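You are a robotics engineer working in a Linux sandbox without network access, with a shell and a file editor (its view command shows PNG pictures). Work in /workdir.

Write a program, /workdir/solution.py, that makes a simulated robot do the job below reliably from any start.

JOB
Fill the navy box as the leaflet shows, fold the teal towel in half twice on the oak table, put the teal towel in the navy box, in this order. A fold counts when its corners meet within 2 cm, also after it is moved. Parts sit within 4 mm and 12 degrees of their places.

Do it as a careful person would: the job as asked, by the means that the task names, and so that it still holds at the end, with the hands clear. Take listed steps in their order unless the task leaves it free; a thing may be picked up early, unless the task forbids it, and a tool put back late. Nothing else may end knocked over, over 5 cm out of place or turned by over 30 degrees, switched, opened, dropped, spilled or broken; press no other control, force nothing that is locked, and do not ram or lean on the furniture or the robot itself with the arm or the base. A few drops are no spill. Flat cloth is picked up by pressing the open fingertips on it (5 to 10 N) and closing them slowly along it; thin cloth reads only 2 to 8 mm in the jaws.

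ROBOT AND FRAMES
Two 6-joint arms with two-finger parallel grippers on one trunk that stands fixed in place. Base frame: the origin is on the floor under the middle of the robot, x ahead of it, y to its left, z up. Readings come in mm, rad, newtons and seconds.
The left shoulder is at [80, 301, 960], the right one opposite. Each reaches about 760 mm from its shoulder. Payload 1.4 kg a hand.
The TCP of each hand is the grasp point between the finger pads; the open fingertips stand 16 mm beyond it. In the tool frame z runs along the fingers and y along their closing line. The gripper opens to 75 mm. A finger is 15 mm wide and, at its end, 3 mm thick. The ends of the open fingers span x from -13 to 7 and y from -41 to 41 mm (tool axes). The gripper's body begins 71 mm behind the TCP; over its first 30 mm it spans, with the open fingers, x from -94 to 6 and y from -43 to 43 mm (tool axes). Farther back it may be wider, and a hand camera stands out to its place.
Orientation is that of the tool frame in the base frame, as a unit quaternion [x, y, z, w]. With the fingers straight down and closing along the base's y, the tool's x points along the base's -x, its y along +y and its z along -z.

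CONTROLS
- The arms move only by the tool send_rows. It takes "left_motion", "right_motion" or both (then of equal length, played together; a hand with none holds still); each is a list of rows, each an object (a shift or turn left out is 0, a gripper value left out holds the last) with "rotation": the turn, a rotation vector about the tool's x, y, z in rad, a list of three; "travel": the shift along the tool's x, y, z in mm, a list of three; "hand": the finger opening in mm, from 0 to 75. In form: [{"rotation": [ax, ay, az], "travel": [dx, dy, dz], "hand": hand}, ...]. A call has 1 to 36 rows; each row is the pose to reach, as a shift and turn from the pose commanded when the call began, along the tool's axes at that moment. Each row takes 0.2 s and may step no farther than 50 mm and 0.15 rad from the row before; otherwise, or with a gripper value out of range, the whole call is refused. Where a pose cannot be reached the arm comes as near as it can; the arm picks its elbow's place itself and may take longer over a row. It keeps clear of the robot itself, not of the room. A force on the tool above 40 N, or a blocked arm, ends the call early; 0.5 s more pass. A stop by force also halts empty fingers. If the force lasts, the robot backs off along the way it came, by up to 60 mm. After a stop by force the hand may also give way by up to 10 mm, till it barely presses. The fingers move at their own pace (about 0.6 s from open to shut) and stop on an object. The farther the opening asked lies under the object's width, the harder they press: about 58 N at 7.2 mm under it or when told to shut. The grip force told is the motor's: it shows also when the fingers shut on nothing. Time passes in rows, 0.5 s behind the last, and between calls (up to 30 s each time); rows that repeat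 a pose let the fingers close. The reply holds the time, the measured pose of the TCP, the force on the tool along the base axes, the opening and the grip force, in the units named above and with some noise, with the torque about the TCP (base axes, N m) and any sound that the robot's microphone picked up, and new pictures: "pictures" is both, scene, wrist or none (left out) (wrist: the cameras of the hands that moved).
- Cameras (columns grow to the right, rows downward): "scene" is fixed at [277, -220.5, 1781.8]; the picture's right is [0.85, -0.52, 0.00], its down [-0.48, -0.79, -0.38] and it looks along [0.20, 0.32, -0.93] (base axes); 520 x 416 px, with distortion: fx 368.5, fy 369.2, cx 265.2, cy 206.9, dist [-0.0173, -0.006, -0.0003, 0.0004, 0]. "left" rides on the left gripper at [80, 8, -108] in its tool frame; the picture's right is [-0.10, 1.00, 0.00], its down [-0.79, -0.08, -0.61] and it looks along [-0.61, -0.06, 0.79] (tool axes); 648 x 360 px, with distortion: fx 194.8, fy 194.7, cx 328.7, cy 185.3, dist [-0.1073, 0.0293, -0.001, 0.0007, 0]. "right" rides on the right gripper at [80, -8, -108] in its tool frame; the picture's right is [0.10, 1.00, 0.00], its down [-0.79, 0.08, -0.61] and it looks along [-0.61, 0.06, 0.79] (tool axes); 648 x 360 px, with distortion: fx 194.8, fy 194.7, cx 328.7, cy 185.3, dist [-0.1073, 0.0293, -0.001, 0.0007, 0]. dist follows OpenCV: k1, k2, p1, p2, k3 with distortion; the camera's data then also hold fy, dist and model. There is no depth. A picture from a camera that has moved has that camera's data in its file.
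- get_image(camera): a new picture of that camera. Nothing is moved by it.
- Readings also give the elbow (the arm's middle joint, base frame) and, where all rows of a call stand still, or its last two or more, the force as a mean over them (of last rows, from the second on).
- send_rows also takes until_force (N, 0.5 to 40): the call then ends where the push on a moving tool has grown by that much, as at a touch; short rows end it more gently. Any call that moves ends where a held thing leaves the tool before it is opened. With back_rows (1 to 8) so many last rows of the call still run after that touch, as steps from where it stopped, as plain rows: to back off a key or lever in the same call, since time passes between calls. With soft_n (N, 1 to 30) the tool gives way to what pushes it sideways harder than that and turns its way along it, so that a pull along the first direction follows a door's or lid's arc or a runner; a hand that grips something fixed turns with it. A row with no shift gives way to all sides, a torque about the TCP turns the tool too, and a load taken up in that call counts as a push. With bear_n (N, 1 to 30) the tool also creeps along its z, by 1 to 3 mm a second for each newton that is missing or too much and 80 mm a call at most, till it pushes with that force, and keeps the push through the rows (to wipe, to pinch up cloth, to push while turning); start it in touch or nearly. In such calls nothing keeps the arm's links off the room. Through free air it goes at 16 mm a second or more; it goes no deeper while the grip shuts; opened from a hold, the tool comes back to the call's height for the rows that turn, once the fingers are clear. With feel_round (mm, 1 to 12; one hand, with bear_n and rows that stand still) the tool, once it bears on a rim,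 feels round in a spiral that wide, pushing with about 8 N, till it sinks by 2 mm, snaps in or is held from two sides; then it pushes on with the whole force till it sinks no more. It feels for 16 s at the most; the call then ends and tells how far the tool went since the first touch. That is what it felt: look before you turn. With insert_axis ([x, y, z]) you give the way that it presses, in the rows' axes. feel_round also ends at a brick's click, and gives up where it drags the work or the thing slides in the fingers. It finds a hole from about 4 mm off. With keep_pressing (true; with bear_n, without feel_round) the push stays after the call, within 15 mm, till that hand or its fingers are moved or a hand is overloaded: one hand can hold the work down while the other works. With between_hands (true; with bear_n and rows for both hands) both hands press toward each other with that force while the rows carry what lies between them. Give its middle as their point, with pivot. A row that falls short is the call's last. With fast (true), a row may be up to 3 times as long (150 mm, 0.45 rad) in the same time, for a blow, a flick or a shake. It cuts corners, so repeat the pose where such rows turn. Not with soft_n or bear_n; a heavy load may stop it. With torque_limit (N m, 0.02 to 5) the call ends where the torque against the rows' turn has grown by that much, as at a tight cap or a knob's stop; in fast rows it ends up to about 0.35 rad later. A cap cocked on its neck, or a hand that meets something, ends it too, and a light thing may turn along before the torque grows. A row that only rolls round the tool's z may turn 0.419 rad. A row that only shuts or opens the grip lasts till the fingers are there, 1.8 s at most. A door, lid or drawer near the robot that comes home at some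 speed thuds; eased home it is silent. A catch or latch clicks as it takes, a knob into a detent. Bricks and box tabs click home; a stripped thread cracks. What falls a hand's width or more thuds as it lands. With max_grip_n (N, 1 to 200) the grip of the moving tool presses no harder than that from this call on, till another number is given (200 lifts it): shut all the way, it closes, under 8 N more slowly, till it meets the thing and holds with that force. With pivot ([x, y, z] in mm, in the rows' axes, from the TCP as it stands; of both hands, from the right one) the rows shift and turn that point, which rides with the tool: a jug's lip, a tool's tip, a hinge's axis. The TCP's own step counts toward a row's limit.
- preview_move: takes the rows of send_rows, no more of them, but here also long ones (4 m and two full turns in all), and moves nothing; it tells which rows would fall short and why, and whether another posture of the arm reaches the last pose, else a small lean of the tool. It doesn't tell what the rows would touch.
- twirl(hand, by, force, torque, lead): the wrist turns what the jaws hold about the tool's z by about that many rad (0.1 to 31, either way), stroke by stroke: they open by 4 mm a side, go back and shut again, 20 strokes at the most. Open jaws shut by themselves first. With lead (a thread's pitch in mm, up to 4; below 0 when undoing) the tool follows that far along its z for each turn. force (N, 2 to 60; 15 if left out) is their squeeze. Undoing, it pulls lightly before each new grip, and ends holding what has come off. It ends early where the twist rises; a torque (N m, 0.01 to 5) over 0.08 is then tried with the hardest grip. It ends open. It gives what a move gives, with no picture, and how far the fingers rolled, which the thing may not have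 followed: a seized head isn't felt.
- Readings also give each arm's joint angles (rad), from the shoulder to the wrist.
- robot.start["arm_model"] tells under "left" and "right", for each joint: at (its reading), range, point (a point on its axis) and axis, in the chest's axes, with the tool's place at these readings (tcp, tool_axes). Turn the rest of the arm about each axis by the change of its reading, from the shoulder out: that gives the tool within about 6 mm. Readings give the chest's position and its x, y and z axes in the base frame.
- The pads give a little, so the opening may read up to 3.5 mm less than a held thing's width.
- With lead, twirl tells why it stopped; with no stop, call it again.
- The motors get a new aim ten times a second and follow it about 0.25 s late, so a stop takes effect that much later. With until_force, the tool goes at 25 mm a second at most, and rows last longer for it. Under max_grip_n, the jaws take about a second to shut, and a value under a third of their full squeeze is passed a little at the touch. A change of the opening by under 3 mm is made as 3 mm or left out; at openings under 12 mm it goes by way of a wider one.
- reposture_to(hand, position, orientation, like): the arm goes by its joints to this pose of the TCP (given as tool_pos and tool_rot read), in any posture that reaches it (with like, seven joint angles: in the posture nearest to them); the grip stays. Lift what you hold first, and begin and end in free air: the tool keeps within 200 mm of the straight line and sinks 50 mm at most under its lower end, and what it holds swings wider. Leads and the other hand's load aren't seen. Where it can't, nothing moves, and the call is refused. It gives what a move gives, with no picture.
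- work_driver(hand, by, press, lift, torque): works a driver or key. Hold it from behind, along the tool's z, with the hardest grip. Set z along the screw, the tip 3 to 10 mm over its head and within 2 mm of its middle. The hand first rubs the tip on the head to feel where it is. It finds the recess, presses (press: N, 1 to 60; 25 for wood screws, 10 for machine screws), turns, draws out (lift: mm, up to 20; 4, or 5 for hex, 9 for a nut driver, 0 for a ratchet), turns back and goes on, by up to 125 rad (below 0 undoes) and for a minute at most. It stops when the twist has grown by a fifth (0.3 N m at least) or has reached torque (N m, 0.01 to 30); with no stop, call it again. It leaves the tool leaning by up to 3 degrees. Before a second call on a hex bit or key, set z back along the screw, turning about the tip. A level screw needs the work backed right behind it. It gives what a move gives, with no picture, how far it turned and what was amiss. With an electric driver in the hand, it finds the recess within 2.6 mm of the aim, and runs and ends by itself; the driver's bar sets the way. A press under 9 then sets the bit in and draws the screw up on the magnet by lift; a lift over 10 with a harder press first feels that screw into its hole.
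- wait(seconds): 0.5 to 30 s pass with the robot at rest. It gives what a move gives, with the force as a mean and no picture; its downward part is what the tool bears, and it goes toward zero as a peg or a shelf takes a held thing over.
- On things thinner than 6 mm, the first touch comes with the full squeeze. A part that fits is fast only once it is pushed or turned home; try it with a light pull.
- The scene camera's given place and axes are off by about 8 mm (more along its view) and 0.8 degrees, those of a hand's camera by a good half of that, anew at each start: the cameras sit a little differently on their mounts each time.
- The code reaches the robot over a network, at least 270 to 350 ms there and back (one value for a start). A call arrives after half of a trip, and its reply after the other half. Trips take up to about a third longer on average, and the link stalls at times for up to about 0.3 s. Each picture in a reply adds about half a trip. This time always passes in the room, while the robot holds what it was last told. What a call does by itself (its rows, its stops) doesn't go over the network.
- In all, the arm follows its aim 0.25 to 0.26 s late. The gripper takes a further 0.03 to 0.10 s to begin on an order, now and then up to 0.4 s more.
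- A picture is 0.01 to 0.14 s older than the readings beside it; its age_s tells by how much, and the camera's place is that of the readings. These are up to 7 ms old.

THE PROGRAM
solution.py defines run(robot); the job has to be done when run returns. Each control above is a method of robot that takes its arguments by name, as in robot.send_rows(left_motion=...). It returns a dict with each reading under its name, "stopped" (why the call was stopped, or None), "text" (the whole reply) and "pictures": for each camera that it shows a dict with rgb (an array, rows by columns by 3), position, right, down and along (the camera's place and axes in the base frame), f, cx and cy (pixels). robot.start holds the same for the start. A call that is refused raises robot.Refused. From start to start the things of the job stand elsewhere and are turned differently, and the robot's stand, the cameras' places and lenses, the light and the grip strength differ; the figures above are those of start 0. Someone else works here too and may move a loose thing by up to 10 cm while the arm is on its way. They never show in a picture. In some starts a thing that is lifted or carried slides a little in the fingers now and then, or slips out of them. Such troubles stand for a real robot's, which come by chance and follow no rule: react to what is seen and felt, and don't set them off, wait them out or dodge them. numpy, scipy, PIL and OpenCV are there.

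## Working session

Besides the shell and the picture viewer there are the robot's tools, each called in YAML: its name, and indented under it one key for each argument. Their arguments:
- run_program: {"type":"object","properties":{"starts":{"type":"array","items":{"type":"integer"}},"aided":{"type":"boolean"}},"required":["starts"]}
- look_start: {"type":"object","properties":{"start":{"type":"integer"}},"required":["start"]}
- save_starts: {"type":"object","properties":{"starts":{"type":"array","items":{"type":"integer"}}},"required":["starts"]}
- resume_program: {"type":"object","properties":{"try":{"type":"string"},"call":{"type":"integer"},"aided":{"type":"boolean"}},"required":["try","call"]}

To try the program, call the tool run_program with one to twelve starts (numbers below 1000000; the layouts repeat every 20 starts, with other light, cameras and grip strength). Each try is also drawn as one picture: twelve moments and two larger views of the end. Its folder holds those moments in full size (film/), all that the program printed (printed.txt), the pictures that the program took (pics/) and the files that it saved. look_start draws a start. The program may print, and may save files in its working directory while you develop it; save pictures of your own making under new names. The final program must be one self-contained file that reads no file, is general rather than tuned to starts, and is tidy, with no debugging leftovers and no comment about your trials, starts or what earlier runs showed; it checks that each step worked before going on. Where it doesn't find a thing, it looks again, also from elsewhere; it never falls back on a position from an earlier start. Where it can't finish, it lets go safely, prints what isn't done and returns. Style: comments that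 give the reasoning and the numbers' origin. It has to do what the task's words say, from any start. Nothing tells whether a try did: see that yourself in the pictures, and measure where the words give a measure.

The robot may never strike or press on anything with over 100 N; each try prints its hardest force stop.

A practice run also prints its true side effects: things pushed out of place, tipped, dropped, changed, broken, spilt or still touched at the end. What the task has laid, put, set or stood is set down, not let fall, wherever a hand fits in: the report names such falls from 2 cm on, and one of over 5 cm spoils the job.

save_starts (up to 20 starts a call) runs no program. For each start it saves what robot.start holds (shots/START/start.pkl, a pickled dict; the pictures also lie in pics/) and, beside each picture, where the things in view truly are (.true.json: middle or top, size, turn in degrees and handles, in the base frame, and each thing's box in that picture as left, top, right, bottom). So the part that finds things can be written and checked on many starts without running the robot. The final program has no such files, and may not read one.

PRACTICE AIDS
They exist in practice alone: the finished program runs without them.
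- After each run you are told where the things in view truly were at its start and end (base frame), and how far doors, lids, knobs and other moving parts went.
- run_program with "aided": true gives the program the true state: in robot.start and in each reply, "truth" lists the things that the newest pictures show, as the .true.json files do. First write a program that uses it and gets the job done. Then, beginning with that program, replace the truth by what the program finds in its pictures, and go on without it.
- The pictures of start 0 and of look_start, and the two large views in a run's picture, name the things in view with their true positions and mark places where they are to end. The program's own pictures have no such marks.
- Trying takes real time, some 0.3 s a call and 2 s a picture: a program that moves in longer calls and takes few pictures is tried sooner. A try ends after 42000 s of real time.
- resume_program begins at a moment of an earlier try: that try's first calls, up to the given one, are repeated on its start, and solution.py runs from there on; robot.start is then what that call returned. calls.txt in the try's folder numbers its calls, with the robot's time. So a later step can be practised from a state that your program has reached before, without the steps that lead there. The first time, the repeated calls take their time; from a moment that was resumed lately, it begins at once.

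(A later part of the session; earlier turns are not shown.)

View /workdir/view/a.png

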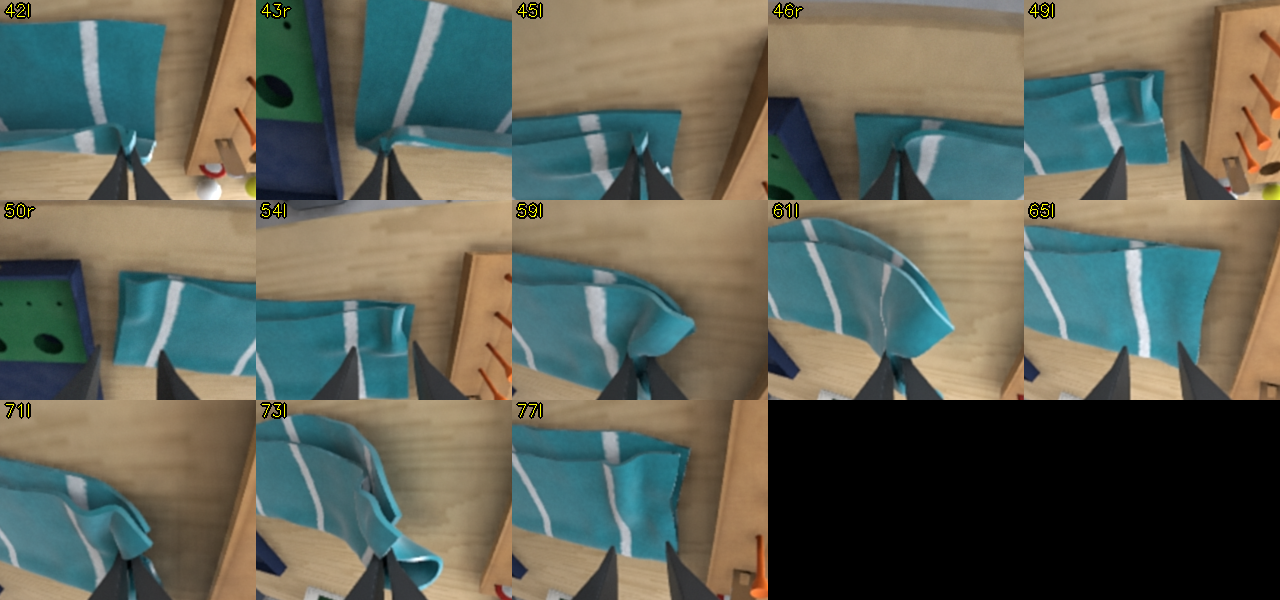

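```bash
cd /workdir && wc -l src/* exp/* dev/*
```

```text
      11 src/00_head.py
     151 src/10_geometry.py
     210 src/20_view.py
      58 src/25_things.py
     191 src/30_survey.py
     175 src/40_rig.py
      96 exp/common.py
      10 exp/e1.py
      23 exp/e2.py
       8 exp/e3.py
      18 exp/e4.py
      28 exp/e5.py
      14 exp/e6.py
      27 exp/e7.py
      16 exp/e8.py
      11 exp/r.py
   46900 dev/A.pkl
      33 dev/base0.py
       5 dev/blkposes.pkl
       8 dev/build.py
      26 dev/cam0.py
      12 dev/col.py
      90 dev/fit0.py
      37 dev/fit1.py
      33 dev/fit2.py
      14 dev/fr.py
      20 dev/kin0.py
      17 dev/lag.py
       7 dev/leaf.py
      24 dev/lib.py
      13 dev/mont.py
      15 dev/pics.py
      21 dev/show.py
      18 dev/summ.py
      23 dev/t_survey.py
      11 dev/tips0.py
      62 dev/tips1.py
      52 dev/wrap.py
      42 dev/x.py
   48530 total
```

```bash
cd /workdir && cat src/00_head.py src/10_geometry.py src/20_view.py
```

```text
"""Fill the golf gift box as its leaflet shows, fold the towel twice and lay it in the box.

Lengths are in mm and angles in rad, in the robot's base frame.
"""
import math

import cv2
import numpy as np
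from scipy import ndimage
from scipy.optimize import least_squares
from scipy.spatial.transform import Rotation


# ---------------------------------------------------------------- geometry

UP = np.array([0.0, 0.0, 1.0])


def unit(v):
    return np.asarray(v, float) / max(np.linalg.norm(v), 1e-9)


def norm(v):
    return float(np.linalg.norm(v))


def turn(vector):
    """Rotation matrix of a rotation vector."""
    return cv2.Rodrigues(np.asarray(vector, float))[0]


def turn_vector(R):
    return Rotation.from_matrix(R).as_rotvec()


def about_x(a):
    c, s = math.cos(a), math.sin(a)
    return np.array([[1, 0, 0], [0, c, -s], [0, s, c]])


def about_y(a):
    c, s = math.cos(a), math.sin(a)
    return np.array([[c, 0, s], [0, 1, 0], [-s, 0, c]])


def about_z(a):
    c, s = math.cos(a), math.sin(a)
    return np.array([[c, -s, 0], [s, c, 0], [0, 0, 1]])


def wrapped(a):
    return (a + math.pi) % (2 * math.pi) - math.pi


class Pose:
    """A place and an orientation; `@` chains poses or carries points (one to a row)."""

    def __init__(self, p=(0, 0, 0), R=None):
        self.p = np.array(p, float)
        self.R = np.eye(3) if R is None else np.array(R, float)

    def __matmul__(self, other):
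        if isinstance(other, Pose):
            return Pose(self.R @ other.p + self.p, self.R @ other.R)
        return np.asarray(other, float) @ self.R.T + self.p

    def inv(self):
        return Pose(-self.R.T @ self.p, self.R.T)

    def shifted(self, by):
        return Pose(self.p + by, self.R)

    def raised(self, by):
        return self.shifted(UP * by)

    def at_height(self, z):
        return self.raised(z - self.p[2])

    def nudged(self, twist):
        """Turned about its own origin by twist[:3] and shifted by twist[3:] (outer axes)."""
        return Pose(self.p + twist[3:], turn(twist[:3]) @ self.R)

    def twist_to(self, other):
        return np.r_[turn_vector(other.R @ self.R.T), other.p - self.p]

    def blend(self, other, share):
        return self.nudged(self.twist_to(other) * share)

    @property
    def yaw(self):
        return math.atan2(self.R[1, 0], self.R[0, 0])


FINGERS_DOWN = np.diag([-1.0, 1.0, -1.0])


def hand_axes(heading, lean=0.0):
    """Tool axes with the camera looking along `heading` and the fingers leaning that way.

    The closing line stays level, so both fingertips are equally high."""
    return about_z(heading) @ about_y(-lean) @ FINGERS_DOWN


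# ---------------------------------------------------------------- kinematics

# Link lengths and joint ranges are those of robot.start["arm_model"], with the joints
# counted as yaw, shoulder, elbow, wrist pitch, wrist yaw and roll.
SHOULDER = {"left": np.array([60.0, 300.0, 960.0]), "right": np.array([60.0, -300.0, 960.0])}
UPPER_ARM = 264.0
FOREARM = math.hypot(245.0, 60.0)
FOREARM_BEND = math.atan2(60.0, 245.0)
WRIST = 74.0
WRIST_TO_TCP = np.array([44.0, 0.0, 166.3])
# The elbow's lower end keeps it 0.3 rad short of straight, where it still has some stiffness.
JOINT_LOW = np.array([-2.55, -1.53, FOREARM_BEND + 0.3, -1.53, -1.53, -2.05])
JOINT_HIGH = np.array([2.55, 2.05, 3.05, 1.53, 1.53, 2.05])


def forward(side, q):
    """Tool pose at these joint angles, with a point on each joint's axis and the axis."""
    R0 = about_z(q[0])
    R1 = R0 @ about_y(q[1])
    R2 = R1 @ about_y(q[2] - math.pi / 2)
    R3 = R2 @ about_y(q[3] - math.pi / 2)
    R4 = R3 @ about_x(q[4])
    R = R4 @ about_z(q[5]) @ FINGERS_DOWN
    shoulder = SHOULDER[side] + R0[:, 0] * 20
    elbow = shoulder + R1[:, 2] * UPPER_ARM
    pitch = elbow + R2 @ [245.0, 0.0, 60.0]
    wrist = pitch - R3[:, 2] * WRIST
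    points = np.array([SHOULDER[side], shoulder, elbow, pitch, wrist, wrist])
    axes = np.array([UP, R0[:, 1], R0[:, 1], R0[:, 1], R3[:, 0], R4[:, 2]])
    return Pose(wrist + R @ WRIST_TO_TCP, R), points, axes


def inverse(side, pose):
    """Joint angles for a tool pose. Out of reach, the elbow comes out bent the wrong way."""
    wrist = pose.p - pose.R @ WRIST_TO_TCP - SHOULDER[side]
    yaw = math.atan2(wrist[1], wrist[0])
    M = about_z(-yaw) @ pose.R @ FINGERS_DOWN
    pitch = math.atan2(M[0, 2], M[2, 2])
    out = math.hypot(wrist[0], wrist[1]) + WRIST * math.sin(pitch) - 20
    up = wrist[2] + WRIST * math.cos(pitch)
    cosine = (out ** 2 + up ** 2 - UPPER_ARM ** 2 - FOREARM ** 2) / (2 * UPPER_ARM * FOREARM)
    bend = math.acos(max(cosine, -1.0)) if cosine <= 1 else -math.sqrt(2 * (cosine - 1))
    shoulder = math.atan2(out, up) - math.atan2(FOREARM * math.sin(bend),
                                                UPPER_ARM + FOREARM * math.cos(bend))
    elbow = bend + FOREARM_BEND
    return np.array([yaw, shoulder, elbow, pitch + math.pi - shoulder - elbow,
                     math.asin(np.clip(-M[1, 2], -1, 1)), math.atan2(M[1, 0], M[1, 1])])


def joints_of(side, readings):
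    """The robot's seven joint readings (mirrored on the left, the third unused) as used here."""
    yaw, shoulder, _, elbow, pitch, wrist, roll = readings
    mirror = -1 if side == "left" else 1
    return np.array([mirror * yaw, shoulder, elbow, pitch, mirror * (math.pi / 2 - wrist), -mirror * roll])


def joint_slack(q):
    """How far (rad) the tightest joint is from its end; below zero the pose is out of reach."""
    return float(min((q - JOINT_LOW).min(), (JOINT_HIGH - q).min()))


# ---------------------------------------------------------------- pictures

class View:
    """One picture with its lens; `pose` is the best estimate of where it was taken from."""

    def __init__(self, name, picture):
        self.name = name
        self.rgb = cv2.GaussianBlur(picture["rgb"].astype(np.float32), (0, 0), 0.6)
        axes = np.array([picture["right"], picture["down"], picture["along"]], float).T
        self.told = Pose(picture["position"], Rotation.from_matrix(axes).as_matrix())
        self.pose = self.told
        self.focal = np.array([picture["f"], picture.get("fy", picture["f"])], float)
        self.centre = np.array([picture["cx"], picture["cy"]], float)
        self.lens = np.array(picture.get("dist", np.zeros(5)), float)
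        self.size = np.array(self.rgb.shape[1::-1])
        # For a hand's camera: the tool's estimated pose, the arm's joints and the opening.
        self.tool = self.joints = self.opening = None

    def _distort(self, n):
        k1, k2, p1, p2, k3 = self.lens
        x, y = n[..., 0], n[..., 1]
        r = x * x + y * y
        gain = 1 + r * (k1 + r * (k2 + r * k3))
        return np.stack([x * gain + 2 * p1 * x * y + p2 * (r + 2 * x * x),
                         y * gain + 2 * p2 * x * y + p1 * (r + 2 * y * y)], -1)

    def project(self, points, pose=None):
        """Pixels of points; those behind the camera or far off its axis land outside."""
        pose = pose or self.pose
        local = (np.asarray(points, float) - pose.p) @ pose.R
        flat = local[..., :2] / np.maximum(local[..., 2:], 1e-3)
        flat *= np.minimum(1, 2.5 / (np.linalg.norm(flat, axis=-1, keepdims=True) + 1e-9))
        return self._distort(flat) * self.focal + self.centre

    def rays(self, pixels):
        seen = (np.asarray(pixels, float) - self.centre) / self.focal
        flat = seen.copy()
        for _ in range(25):
            flat += 0.6 * (seen - self._distort(flat))
        rays = np.concatenate([flat, np.ones(flat.shape[:-1] + (1,))], -1) @ self.pose.R.T
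        return rays / np.linalg.norm(rays, axis=-1, keepdims=True)

    def on_level(self, pixels, z):
        """Where the pixels' rays meet the level plane at height z."""
        rays = self.rays(pixels)
        return self.pose.p + rays * (z - self.pose.p[2]) / np.minimum(rays[..., 2:], -1e-3)

    def inside(self, pixels, border=2):
        return ((pixels >= border) & (pixels <= self.size - 1 - border)).all(-1)

    def colours(self, pixels):
        """Interpolated colours at an array of pixels; black outside the picture."""
        flat = pixels.reshape(-1, 2).astype(np.float32)
        count = len(flat)
        flat = np.pad(flat, ((0, -count % 1024), (0, 0))).reshape(-1, 1024, 2)
        found = cv2.remap(self.rgb, flat, None, cv2.INTER_LINEAR)
        return found.reshape(-1, 3)[:count].reshape(pixels.shape[:-1] + (3,))

    def scale(self, point):
        """Pixels to a millimetre at this point."""
        return self.focal[0] / norm(point - self.pose.p)


# Colours are told by the ratios of their channels, which the light's brightness leaves alone.
# The bounds are wide enough for the cameras' colour casts.

def channels(rgb):
    return rgb[..., 0], rgb[..., 1], rgb[..., 2]


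def is_green(rgb):
    r, g, b = channels(rgb)
    return (g > 1.35 * r) & (g > 1.15 * b) & (g > 22)


def is_wood(rgb):
    r, g, b = channels(rgb)
    return (r > 1.05 * g) & (r < 1.6 * g) & (g > 1.1 * b) & (g > 45)


def is_grey(rgb):
    return rgb.max(-1) - rgb.min(-1) < 0.2 * rgb.max(-1) + 6


# A contrast rates the colours just inside and just outside a supposed edge. It gives the
# strength of the step and whether these colours can belong to that edge at all.

def hole_in_insert(inner, outer):
    step = outer[..., 1] - inner[..., 1]
    return step, is_green(outer) & (step > 0.12 * outer[..., 1])


def hole_in_block(inner, outer):
    step = outer[..., 0] - inner[..., 0]
    return step, is_wood(outer) & (step > 0.12 * outer[..., 0]) & (inner[..., 0] > inner[..., 2])


def rim_of_block(inner, outer):
    step = np.linalg.norm(outer - inner, axis=-1)
    return step / 2, is_wood(inner) & (step > 14)


def finger_edge(inner, outer):
    step = np.linalg.norm(outer - inner, axis=-1)
    paler = outer.max(-1) > inner.max(-1) + 12
    return step, paler & ~is_grey(outer) & (step > 25)


class Outline:
    """Points on a thing's edges, each with the edge's direction and the way outward."""

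    def __init__(self, points, along, outward):
        self.points, self.along, self.outward = points, along, outward

    @classmethod
    def ring(cls, centre, radius, count, axes=np.eye(3)):
        a = (np.arange(count) + 0.5) * 2 * math.pi / count
        outward = np.c_[np.cos(a), np.sin(a), 0 * a] @ axes.T
        return cls(centre + outward * radius, np.cross(axes[:, 2], outward), outward)

    @classmethod
    def line(cls, start, end, count, outward):
        start, end = np.array(start, float), np.array(end, float)
        share = (np.arange(count)[:, None] + 0.5) / count
        return cls(start + share * (end - start), np.tile(unit(end - start), (count, 1)),
                   np.tile(np.array(outward, float), (count, 1)))

    @classmethod
    def oblong(cls, centre, size_x, size_y, spacing):
        """A level rectangle; corners are left out, as blur rounds them."""
        sides = []
        for out, run, half, length in (((1, 0, 0), (0, 1, 0), size_x / 2, size_y),
                                       ((0, 1, 0), (1, 0, 0), size_y / 2, size_x)):
            reach = np.array(run) * max(length / 2 - 2, 1)
            for outward in (np.array(out), -np.array(out)):
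                middle = centre + outward * half
                count = max(2, int(length / spacing))
                sides.append(cls.line(middle - reach, middle + reach, count, outward))
        return cls.joined(sides)

    @classmethod
    def joined(cls, parts):
        return cls(*(np.vstack([getattr(part, name) for part in parts])
                     for name in ("points", "along", "outward")))

    def placed(self, pose):
        return Outline(pose @ self.points, self.along @ pose.R.T, self.outward @ pose.R.T)

    def drawn(self, view, pose=None):
        """The points' pixels and the outward normals in the picture."""
        pixels = view.project(self.points, pose)
        run = view.project(self.points + self.along * 0.2, pose) - pixels
        out = view.project(self.points + self.outward * 0.2, pose) - pixels
        normals = run[:, ::-1] * [1, -1] / (np.linalg.norm(run, axis=1, keepdims=True) + 1e-9)
        return pixels, normals * np.where((normals * out).sum(1) < 0, -1, 1)[:, None]


def find_edges(view, pixels, normals, reach, contrast):
    """Seek each edge within `reach` pixels along its normal: (pixels found, which count)."""
    fine = 0.25
    steps = np.arange(-reach - 1.25, reach + 1.26, fine)
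    colours = view.colours(pixels + normals * steps[:, None, None])
    strength, fitting = (rating.T for rating in contrast(colours[:-10], colours[10:]))
    rows = np.arange(len(pixels))
    best = np.clip(np.where(fitting, strength, -1).argmax(1), 1, strength.shape[1] - 2)
    before, peak, after = (strength[rows, best + k] for k in (-1, 0, 1))
    shift = 0.5 * (before - after) / np.minimum(before - 2 * peak + after, -1e-6)
    found = pixels + normals * (steps[best + 5] + np.clip(shift, -1, 1) * fine)[:, None]
    good = fitting[rows, best] & (peak >= before) & (peak >= after) & view.inside(found, 4)
    return found, good


def edge_support(view, pixels, normals, contrast, gap=2.0):
    """Share of an outline's points at which the picture shows the edge (last axis but one)."""
    _, fitting = contrast(view.colours(pixels - normals * gap), view.colours(pixels + normals * gap))
    return (fitting & view.inside(pixels, 4)).mean(-1)


class Fit:
    """Result of fitting numbers to edges: the numbers, their information, the edges used."""

    def __init__(self, values, information, used):
        self.values, self.information, self.used = values, information, used


EDGE_NOISE = 0.35  # px, scatter of one edge point


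def fit_edges(view, draw, sigma, contrast, reaches=(4, 2.5, 1.5, 1.5), start=None):
    """Find the numbers (prior: zero, give or take sigma) for which draw(numbers), an outline's
    pixels and normals, lies on the picture's edges. Hidden stretches count as outliers."""
    sigma = np.asarray(sigma, float)
    values = np.zeros(len(sigma)) if start is None else np.array(start, float)
    for reach in reaches:
        pixels, normals = draw(values)
        found, good = find_edges(view, pixels, normals, reach, contrast)
        slopes = np.stack([((draw(values + step)[0] - pixels) * normals).sum(1) / step.max()
                           for step in np.diag(sigma * 0.01)], 1)
        gaps = ((found - pixels) * normals).sum(1)
        change = np.zeros(len(sigma))
        for tolerance in np.geomspace(reach, 1.5 * EDGE_NOISE, 6):
            left = gaps - slopes @ change
            weights = good / (1 + (left / tolerance) ** 2) ** 2 / EDGE_NOISE ** 2
            information = slopes.T @ (slopes * weights[:, None])
            change = np.linalg.solve(information + np.diag(sigma ** -2),
                                     slopes.T @ (weights * gaps) - values / sigma ** 2)
        values = values + change
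    return Fit(values, information, good & (np.abs(gaps - slopes @ change) < 2.5 * EDGE_NOISE))
```

```bash
cd /workdir && cat src/25_things.py src/30_survey.py src/40_rig.py
```

```text
# ---------------------------------------------------------------- the things of the job

# Sizes are the things' own, measured on them; where each one stands is always found anew.
TABLE_Z = 740.0
BALL_R = 21.35  # a golf ball is 42.7 mm across
CUP_R = 18.0    # the round seats for the balls, in the insert and in the block
BALL_SEATED = math.sqrt(BALL_R ** 2 - CUP_R ** 2)  # a seated ball's middle over the rim

# The box's frame: origin on the table under its middle, x from the insert to the empty bay.
BOX_SIZE = np.array([330.0, 250.0, 34.0])
INSERT_TOP = 26.0
INSERT_END = -37.0
BAY_MIDDLE = np.array([61.0, 0.0, 6.0])
BAY_SIZE = np.array([196.0, 238.0])
# The leaflet: white on the left, yellow in the middle, pink on the right. Its steps are the
# balls, the tees, the pitch repairer (prongs down) and the ball marker.
BALL_CUPS = {"pink": np.array([-71.0, -75.0, INSERT_TOP]),
             "yellow": np.array([-71.0, 0.0, INSERT_TOP]),
             "white": np.array([-71.0, 75.0, INSERT_TOP])}
TEE_HOLES = [np.array([-130.0, y, INSERT_TOP]) for y in (103.0, 72.0, 41.0, 10.0)]
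REPAIRER_SLOT = np.array([-130.0, -32.0, INSERT_TOP])
MARKER_SLOT = np.array([-130.0, -87.0, INSERT_TOP])
INSERT_OUTLINE = Outline.joined(
    [Outline.ring(cup, CUP_R, 20) for cup in BALL_CUPS.values()]
    + [Outline.ring(hole, 2.5, 8) for hole in TEE_HOLES]
    + [Outline.oblong(REPAIRER_SLOT, 4.5, 22.5, 4), Outline.oblong(MARKER_SLOT, 4.5, 40.5, 4),
       Outline.line((INSERT_END, -110, INSERT_TOP), (INSERT_END, 110, INSERT_TOP), 20, (-1, 0, 0))])

# The block's frame: origin on the table under its middle, x from the tees to the marker.
BLOCK_SIZE = np.array([250.0, 145.0, 22.0])
BLOCK_TOP = BLOCK_SIZE[2]
BLOCK_CUPS = [np.array([x, 32.7, BLOCK_TOP]) for x in (-75.0, 5.0, 85.0)]
STOCK_TEES = [np.array([x, -37.0, BLOCK_TOP]) for x in (-107.0, -71.3, -35.5, 0.3)]
STOCK_REPAIRER = np.array([48.0, -37.0, BLOCK_TOP])
STOCK_MARKER = np.array([98.5, -37.0, BLOCK_TOP])
BLOCK_RINGS = Outline.joined([Outline.ring(cup, CUP_R, 28) for cup in BLOCK_CUPS])
BLOCK_OUTLINE = Outline.joined([BLOCK_RINGS, Outline.oblong(UP * BLOCK_TOP, *BLOCK_SIZE[:2], 12)])


def block_edges(inner, outer):
    """The contrast for BLOCK_OUTLINE: first the cups, then the rim."""
    cups = np.arange(inner.shape[-2]) < len(BLOCK_RINGS.points)
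    return tuple(np.where(cups, a, b) for a, b in zip(hole_in_block(inner, outer), rim_of_block(inner, outer)))


# One fingertip's edge as the hand's camera sees it: tool axes, y from the finger's pad.
FINGER_EDGE = np.array([[-11.8, 0.1, 8.8], [-4.6, 0.1, 16.8], [5.1, 0.2, 16.2], [6.1, 1.6, 16.0],
                        [5.9, 2.8, 15.4], [6.1, 3.2, 12.2], [5.9, 5.9, -1.6]])
FINGERTIP = np.array([0.0, 0.0, 16.0])


def finger_outline(opening, sign):
    corners = (FINGER_EDGE + [0, opening / 2, 0]) * [1, sign, 1]
    outward = np.array([(0, -1, 0), (0, -1, 0), (1, -1, 0), (1, 1, 0), (0, 1, 0), (0, 1, 0)])
    return Outline.joined([Outline.line(*piece) for piece in zip(
        corners[:-1], corners[1:], (5, 3, 2, 2, 3, 5), outward * [1, sign, 1])])


# ---------------------------------------------------------------- self-calibration

class Landmark:
    """A thing with holes of known size, from which a camera can tell where it is."""

    def __init__(self, outline, contrast, pose, sigma):
        self.outline, self.contrast = outline, contrast
        self.guess = self.pose = pose
        self.sigma = np.array(sigma, float)


def grid(reach, step):
    """Level offsets on a square grid."""
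    line = np.arange(-reach, reach + 1e-6, step)
    return np.stack(np.meshgrid(line, line, [0.0], indexing="ij"), -1).reshape(-1, 3)


def best_shift(view, outline, contrast, reach, swing):
    """The level shift and turn (a pose) that lays an outline best on the picture's edges."""
    middle = outline.points.mean(0)
    shifts = grid(reach, 2.0)[:, None] + middle
    best = (-1.0, None)
    for angle in np.arange(-swing, swing + 1e-6, 0.035):
        turned = outline.placed(Pose(-about_z(angle) @ middle, about_z(angle)))
        inner, outer = (view.colours(view.project(turned.points + turned.outward * gap + shifts))
                        for gap in (-2.5, 2.5))
        step, fitting = contrast(inner, outer)
        scores = (np.minimum(step / (outer.max(-1) + 1), 0.4) * fitting).sum(1)
        if scores.max() > best[0]:
            best = (scores.max(), Pose(shifts[scores.argmax(), 0] - about_z(angle) @ middle,
                                       about_z(angle)))
    return best[1]


class Survey:
    """Least-squares estimate of how arms and cameras depart from their readings.

    The readings come from the motors, so the true hand is off by degrees. Each arm gets an
    offset for every joint, a sag with the weight on it, a shift and lean of its foot and a
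    turn of its camera. All sightings of the box and the block are solved together, which also
    brings the two arms and the scene camera into one frame."""

    ARM_SIGMA = np.r_[np.radians([1, 2, 2, 3, 3, 3]),  # joint offsets
                      np.radians([0.6, 0.6, 0.4]),     # sag of shoulder, elbow and wrist
                      np.radians([0.4, 0.4]), [20, 20, 20],  # the foot's lean and shift
                      np.radians([0.35, 0.35, 0.35])]  # the camera's turn on its mount
    SCENE_SIGMA = np.r_[np.radians([0.6, 0.6, 0.6]), 8, 8, 8]
    PLAY = np.r_[np.radians([0.25, 0.25, 0.25]), 0.8, 0.8, 0.8]  # what no model explains

    def __init__(self):
        self.errors = {"left": np.zeros(17), "right": np.zeros(17), "scene": np.zeros(6)}
        self.mount = {}  # each hand's camera in its tool's frame
        self.sightings = []

    @staticmethod
    def _sag(q):
        """How much of their full load shoulder, elbow and wrist bear: the links' level reach."""
        fore = q[1] + q[2] - math.pi / 2 - FOREARM_BEND
        hand = math.sin(q[1] + q[2] + q[3])
        return np.array([(math.sin(q[1]) + 0.7 * math.cos(fore) + 0.2 * hand) / 1.9,
                         (math.cos(fore) + 0.3 * hand) / 1.3, hand])

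    def _joint_errors(self, side, q):
        errors = self.errors[side][:6].copy()
        errors[1:4] += self.errors[side][6:9] * self._sag(q)
        return errors

    def _foot(self, side):
        errors = self.errors[side]
        lean = turn([errors[9], errors[10], 0])
        return Pose(SHOULDER[side] - lean @ SHOULDER[side] + errors[11:14], lean)

    def tool(self, side, q):
        """Where the tool truly is when its joints read q."""
        return self._foot(side) @ forward(side, q + self._joint_errors(side, q))[0]

    def joints_for(self, side, pose):
        """What the joints must read for the tool to be truly at this pose."""
        q = inverse(side, self._foot(side).inv() @ pose)
        return q - self._joint_errors(side, q - self.errors[side][:6])

    def camera_on_tool(self, view):
        """A hand's camera in its tool's frame. It is turned about the fingertips, as their
        place in the picture is known from the fingers' own outline."""
        R = turn(self.errors[view.name][14:])
        mount = self.mount.setdefault(view.name, forward(view.name, view.joints)[0].inv() @ view.told)
        return Pose(FINGERTIP - R @ FINGERTIP, R) @ mount

    def place(self, view):
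        """Give a picture the camera pose that the estimate holds for it."""
        if view.name == "scene":
            view.pose = view.told.nudged(self.errors["scene"])
        else:
            view.tool = self.tool(view.name, view.joints)
            view.pose = view.tool @ self.camera_on_tool(view)
        return view

    def _slopes(self, view):
        """How the camera turns and shifts with each error of its arm."""
        if view.name == "scene":
            return np.eye(6)
        side, eye = view.name, view.pose.p
        foot = self._foot(side)
        _, points, axes = forward(side, view.joints + self._joint_errors(side, view.joints))
        axes = np.vstack([axes @ foot.R.T, np.eye(3)[:2], view.tool.R.T])
        points = np.vstack([foot @ points, [foot @ SHOULDER[side]] * 2, [view.tool @ FINGERTIP] * 3])
        turns = np.c_[axes, np.cross(axes, eye - points)]
        return np.vstack([turns[:6], turns[1:4] * self._sag(view.joints)[:, None], turns[6:8],
                          np.eye(6)[3:], turns[8:]]).T

    def _solve(self):
        marks = list({id(mark): mark for _, mark, _, _ in self.sightings}.values())
        at = {"left": 0, "right": 17, "scene": 34}
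        at.update({id(mark): 40 + 6 * k for k, mark in enumerate(marks)})
        sigma = np.concatenate([self.ARM_SIGMA, self.ARM_SIGMA, self.SCENE_SIGMA]
                               + [mark.sigma for mark in marks])
        for _ in range(3):
            values = np.concatenate([self.errors[name] for name in ("left", "right", "scene")]
                                    + [mark.guess.twist_to(mark.pose) for mark in marks])
            normal, pull = np.diag(sigma ** -2), -values / sigma ** 2
            for view, mark, seen, information in self.sightings:
                self.place(view)
                eye = mark.pose @ seen
                own = self._slopes(view)
                slopes = np.zeros((6, len(sigma)))
                slopes[:, at[view.name]:at[view.name] + own.shape[1]] = own
                k = at[id(mark)]
                slopes[:, k:k + 6] = -np.eye(6)
                slopes[3:, k:k + 3] = np.cross(eye.p - mark.pose.p, np.eye(3)).T
                gap = view.pose.twist_to(eye)
                weight = information / (1 + gap @ information @ gap / 60)  # outliers fade
                normal += slopes.T @ weight @ slopes
                pull += slopes.T @ weight @ gap
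            change = np.linalg.solve(normal, pull)
            for name, errors in self.errors.items():
                errors += change[at[name]:at[name] + len(errors)]
            for mark in marks:
                mark.pose = mark.pose.nudged(change[at[id(mark)]:at[id(mark)] + 6])

    def sight(self, view, mark, reach=0.0, enough=40):
        """Find a landmark's edges in a picture, within `reach` of where it is thought to be,
        and learn from them. The picture's pose is then exact relative to that landmark."""
        self.place(view)
        outline = mark.outline.placed(mark.pose)
        start, reaches = view.pose, (3, 2, 1.5)
        if reach:
            start = best_shift(view, outline, mark.contrast, reach, 0.14).inv() @ view.pose
            reaches = (6, 4, 3, 2, 1.5)
        known = sum(seen.name == view.name for seen, *_ in self.sightings) >= 3
        sigma = [0.012] * 3 + [5] * 3 if known or view.name == "scene" else [0.05] * 3 + [15] * 3
        fit = fit_edges(view, lambda twist: outline.drawn(view, start.nudged(twist)), sigma,
                        mark.contrast, reaches)
        if fit.used.sum() < enough:
            return False
        # Neighbouring edge points share their errors, so they count for less than their number.
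        sharp = fit.information / 4
        loose = sharp + np.diag(self.PLAY ** -2)
        seen = mark.pose.inv() @ start.nudged(fit.values)
        self.sightings.append((view, mark, seen, sharp - sharp @ np.linalg.solve(loose, sharp)))
        self._solve()
        self.place(view)
        view.pose = view.pose.nudged(np.linalg.solve(loose, sharp @ view.pose.twist_to(mark.pose @ seen)))
        if view.name != "scene":
            view.tool = view.pose @ self.camera_on_tool(view).inv()
        return True

    def sight_fingers(self, views):
        """Find where a camera truly sits on its hand from the open fingertips in its pictures."""
        found, side = [], views[0].name
        told = self.mount[side]
        for view in views:
            fingers = [finger_outline(view.opening, sign) for sign in (1, -1)]
            both, seen = Outline.joined(fingers), []
            for finger in fingers:
                pixels, normals = finger.drawn(view, told)
                moved = pixels + grid(13, 1.0)[:, None, :2]
                step, fitting = finger_edge(view.colours(moved - normals * 1.2),
                                            view.colours(moved + normals * 1.2))
                seen.append(moved[(np.sqrt(step) * fitting).sum(1).argmax()])
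            shift = least_squares(lambda by: (view.project(both.points, told.shifted(by))
                                              - np.vstack(seen)).ravel(), np.zeros(3)).x
            fit = fit_edges(view, lambda twist: both.drawn(view, told.nudged(twist)),
                            [0.007] * 3 + [8] * 3, finger_edge, (3, 2, 1.5), np.r_[0, 0, 0, shift])
            if fit.used.reshape(2, -1).sum(1).min() >= 13:
                tips = told.nudged(fit.values).inv() @ FINGERTIP
                found.append(FINGERTIP - told @ tips)
        if found:
            self.mount[side] = told.shifted(np.median(found, 0))
        return len(found)


# ---------------------------------------------------------------- moving the arms

ROW_SHIFT = 42.0  # mm and
ROW_TURN = 0.125  # rad to a row: a sixth under the controller's limits
MAX_ROWS = 36
WIDE_OPEN = 75.0
# Dry friction leaves each joint about this far behind its aim.
JOINT_LAG = np.array([0.0025, 0.0055, 0.0055, 0.003, 0.002, 0.002])


class Trouble(Exception):
    """A step that could not be done; the text says which."""


def paced(path, speed):
    """Poses, a row apart, along path(share). The pace builds up and dies down over two rows,
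    as the soft joints would swing after a sudden start."""
    shares = np.linspace(0, 1, 41)
    poses = [path(share) for share in shares]
    steps = np.array([a.twist_to(b) for a, b in zip(poses, poses[1:])])
    cost = np.r_[0, np.cumsum(np.maximum(np.linalg.norm(steps[:, :3], axis=1) / ROW_TURN,
                                         np.linalg.norm(steps[:, 3:], axis=1) / speed) + 1e-9)]
    pace = np.ones(math.ceil(cost[-1]) + (cost[-1] > 1))
    if len(pace) > 2:
        pace[[0, -1]] = 0.5
    return [path(share) for share in np.interp(np.cumsum(pace) / pace.sum() * cost[-1], cost, shares)]


class Arm:
    """One arm. Its methods take true poses; `aim` and `read` are poses as the motors tell them."""

    def __init__(self, rig, side):
        self.rig, self.side = rig, side
        self.aim = self.read
        self.sag = np.zeros(6)  # how far a load pulls the joints from their aim

    def _reading(self, name):
        return self.rig.reply[f"{self.side}_{name}"]

    @property
    def read(self):
        return forward(self.side, self.joints)[0]

    @property
    def joints(self):
        return joints_of(self.side, self._reading("joint angles"))

    @property
    def pose(self):
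        return self.rig.survey.tool(self.side, self.joints)

    @property
    def opening(self):
        return float(self._reading("gripper_width"))

    @property
    def force(self):
        return np.array(self.rig.reply.get(f"{self.side}_mean force", self._reading("ft_force")))

    def joints_for(self, pose):
        return self.rig.survey.joints_for(self.side, pose)

    def slack(self, pose):
        return joint_slack(self.joints_for(pose))

    def _reading_at(self, pose):
        """The pose to ask for.  """
        q = self.joints_for(pose)
        if joint_slack(q) < -0.02:
            raise Trouble(f"the {self.side} arm cannot reach {np.round(pose.p)}")
        return forward(self.side, q + self.sag)[0]

    def line_to(self, pose, speed=ROW_SHIFT):
        """Rows along a straight line."""
        start, end = self.aim, self._reading_at(pose)
        return paced(lambda share: start.blend(end, share), speed)

    def swing_to(self, pose, speed=ROW_SHIFT):
        """Rows round the arm's foot: bearing, distance, height and the wrist's joints change
        evenly. Unlike a straight line, this stays within reach and within the joints' ranges."""
        side, end = self.side, self._reading_at(pose)
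        q0, q1 = inverse(side, self.aim), inverse(side, end)
        p0, p1 = ((at.p - SHOULDER[side]) @ about_z(q[0]) for at, q in ((self.aim, q0), (end, q1)))

        def path(share):
            q = q0 + (q1 - q0) * share
            by_joints = forward(side, q)[0]
            even = Pose(SHOULDER[side] + about_z(q[0]) @ (p0 + (p1 - p0) * share), by_joints.R)
            return by_joints.blend(even, np.clip(joint_slack(inverse(side, even)) / 0.1 + 0.5, 0, 1))

        return paced(path, speed)

    def play(self, poses, opening=None, **options):
        return self.rig.play({self: (poses, opening)}, **options)

    def move(self, pose, opening=None, speed=ROW_SHIFT, **options):
        return self.play(self.line_to(pose, speed), opening, **options)

    def swing(self, pose, opening=None, speed=ROW_SHIFT, **options):
        return self.play(self.swing_to(pose, speed), opening, **options)

    def grip(self, opening, **options):
        return self.play([self.aim], opening, **options)

    def settle(self, pose, within=0.6, tries=3):
        """Bring the tool closer to a pose than friction lets a plain move: each joint that has
        yet to go is aimed past its goal by its lag, the others are left as they are."""
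        goal = self.joints_for(pose)
        for _ in range(tries):
            if norm(self.pose.p - pose.p) < within:
                return
            gap, aimed = goal - self.joints, inverse(self.side, self.aim)
            strain = aimed - self.joints
            onward = np.where(strain * gap > 0, np.maximum(np.abs(strain), JOINT_LAG), JOINT_LAG)
            q = np.where(np.abs(gap) > 0.0008, goal + np.sign(gap) * onward, aimed)
            self.play([forward(self.side, q)[0]] * 2)

    def weigh(self):
        """Learn the sag from a load that hangs free."""
        self.sag = inverse(self.side, self.aim) - self.joints

    def look(self):
        return self.rig.look(self.side)


class Rig:
    """The robot, its last reply and what has been learnt about its errors."""

    def __init__(self, robot):
        self.robot = robot
        self.reply = robot.start
        self.survey = Survey()
        self.left, self.right = Arm(self, "left"), Arm(self, "right")
        self.arms = {"left": self.left, "right": self.right}

    def play(self, tracks, **options):
        """Send each arm its poses (as read) and its opening, one number or one to a row.
        Tells whether all rows were run."""
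        count = max(len(poses) for poses, _ in tracks.values())
        for first in range(0, count, MAX_ROWS):
            numbers = range(first, min(first + MAX_ROWS, count))
            motions = {}
            for arm, (poses, opening) in tracks.items():
                rows = motions[f"{arm.side}_motion"] = []
                origin = arm.aim.inv()
                for k in numbers:
                    pose = poses[min(k, len(poses) - 1)]
                    step = origin @ pose
                    rows.append({"rotation": turn_vector(step.R).tolist(), "travel": step.p.tolist()})
                    if opening is not None:
                        rows[-1]["hand"] = float(np.ravel(opening)[min(k, np.size(opening) - 1)])
            self.reply = self.robot.send_rows(**motions, **options)
            whole = not self.reply["stopped"] and "out of reach" not in self.reply["text"]
            for arm, (poses, _) in tracks.items():
                plain = whole and not {"bear_n", "soft_n"} & set(options)
                arm.aim = poses[min(numbers[-1], len(poses) - 1)] if plain else arm.read
            if self.reply["stopped"]:
                # A stop holds both arms where they are, also one that had no rows.
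                for arm in self.arms.values():
                    arm.aim = arm.read
            if not whole:
                return False
        return True

    def view(self, name, reply):
        view = View(name, reply["pictures"][name])
        if name != "scene":
            arm = self.arms[name]
            view.joints, view.opening = arm.joints, arm.opening
        return self.survey.place(view)

    def look(self, name):
        return self.view(name, self.robot.get_image(camera=name))
```

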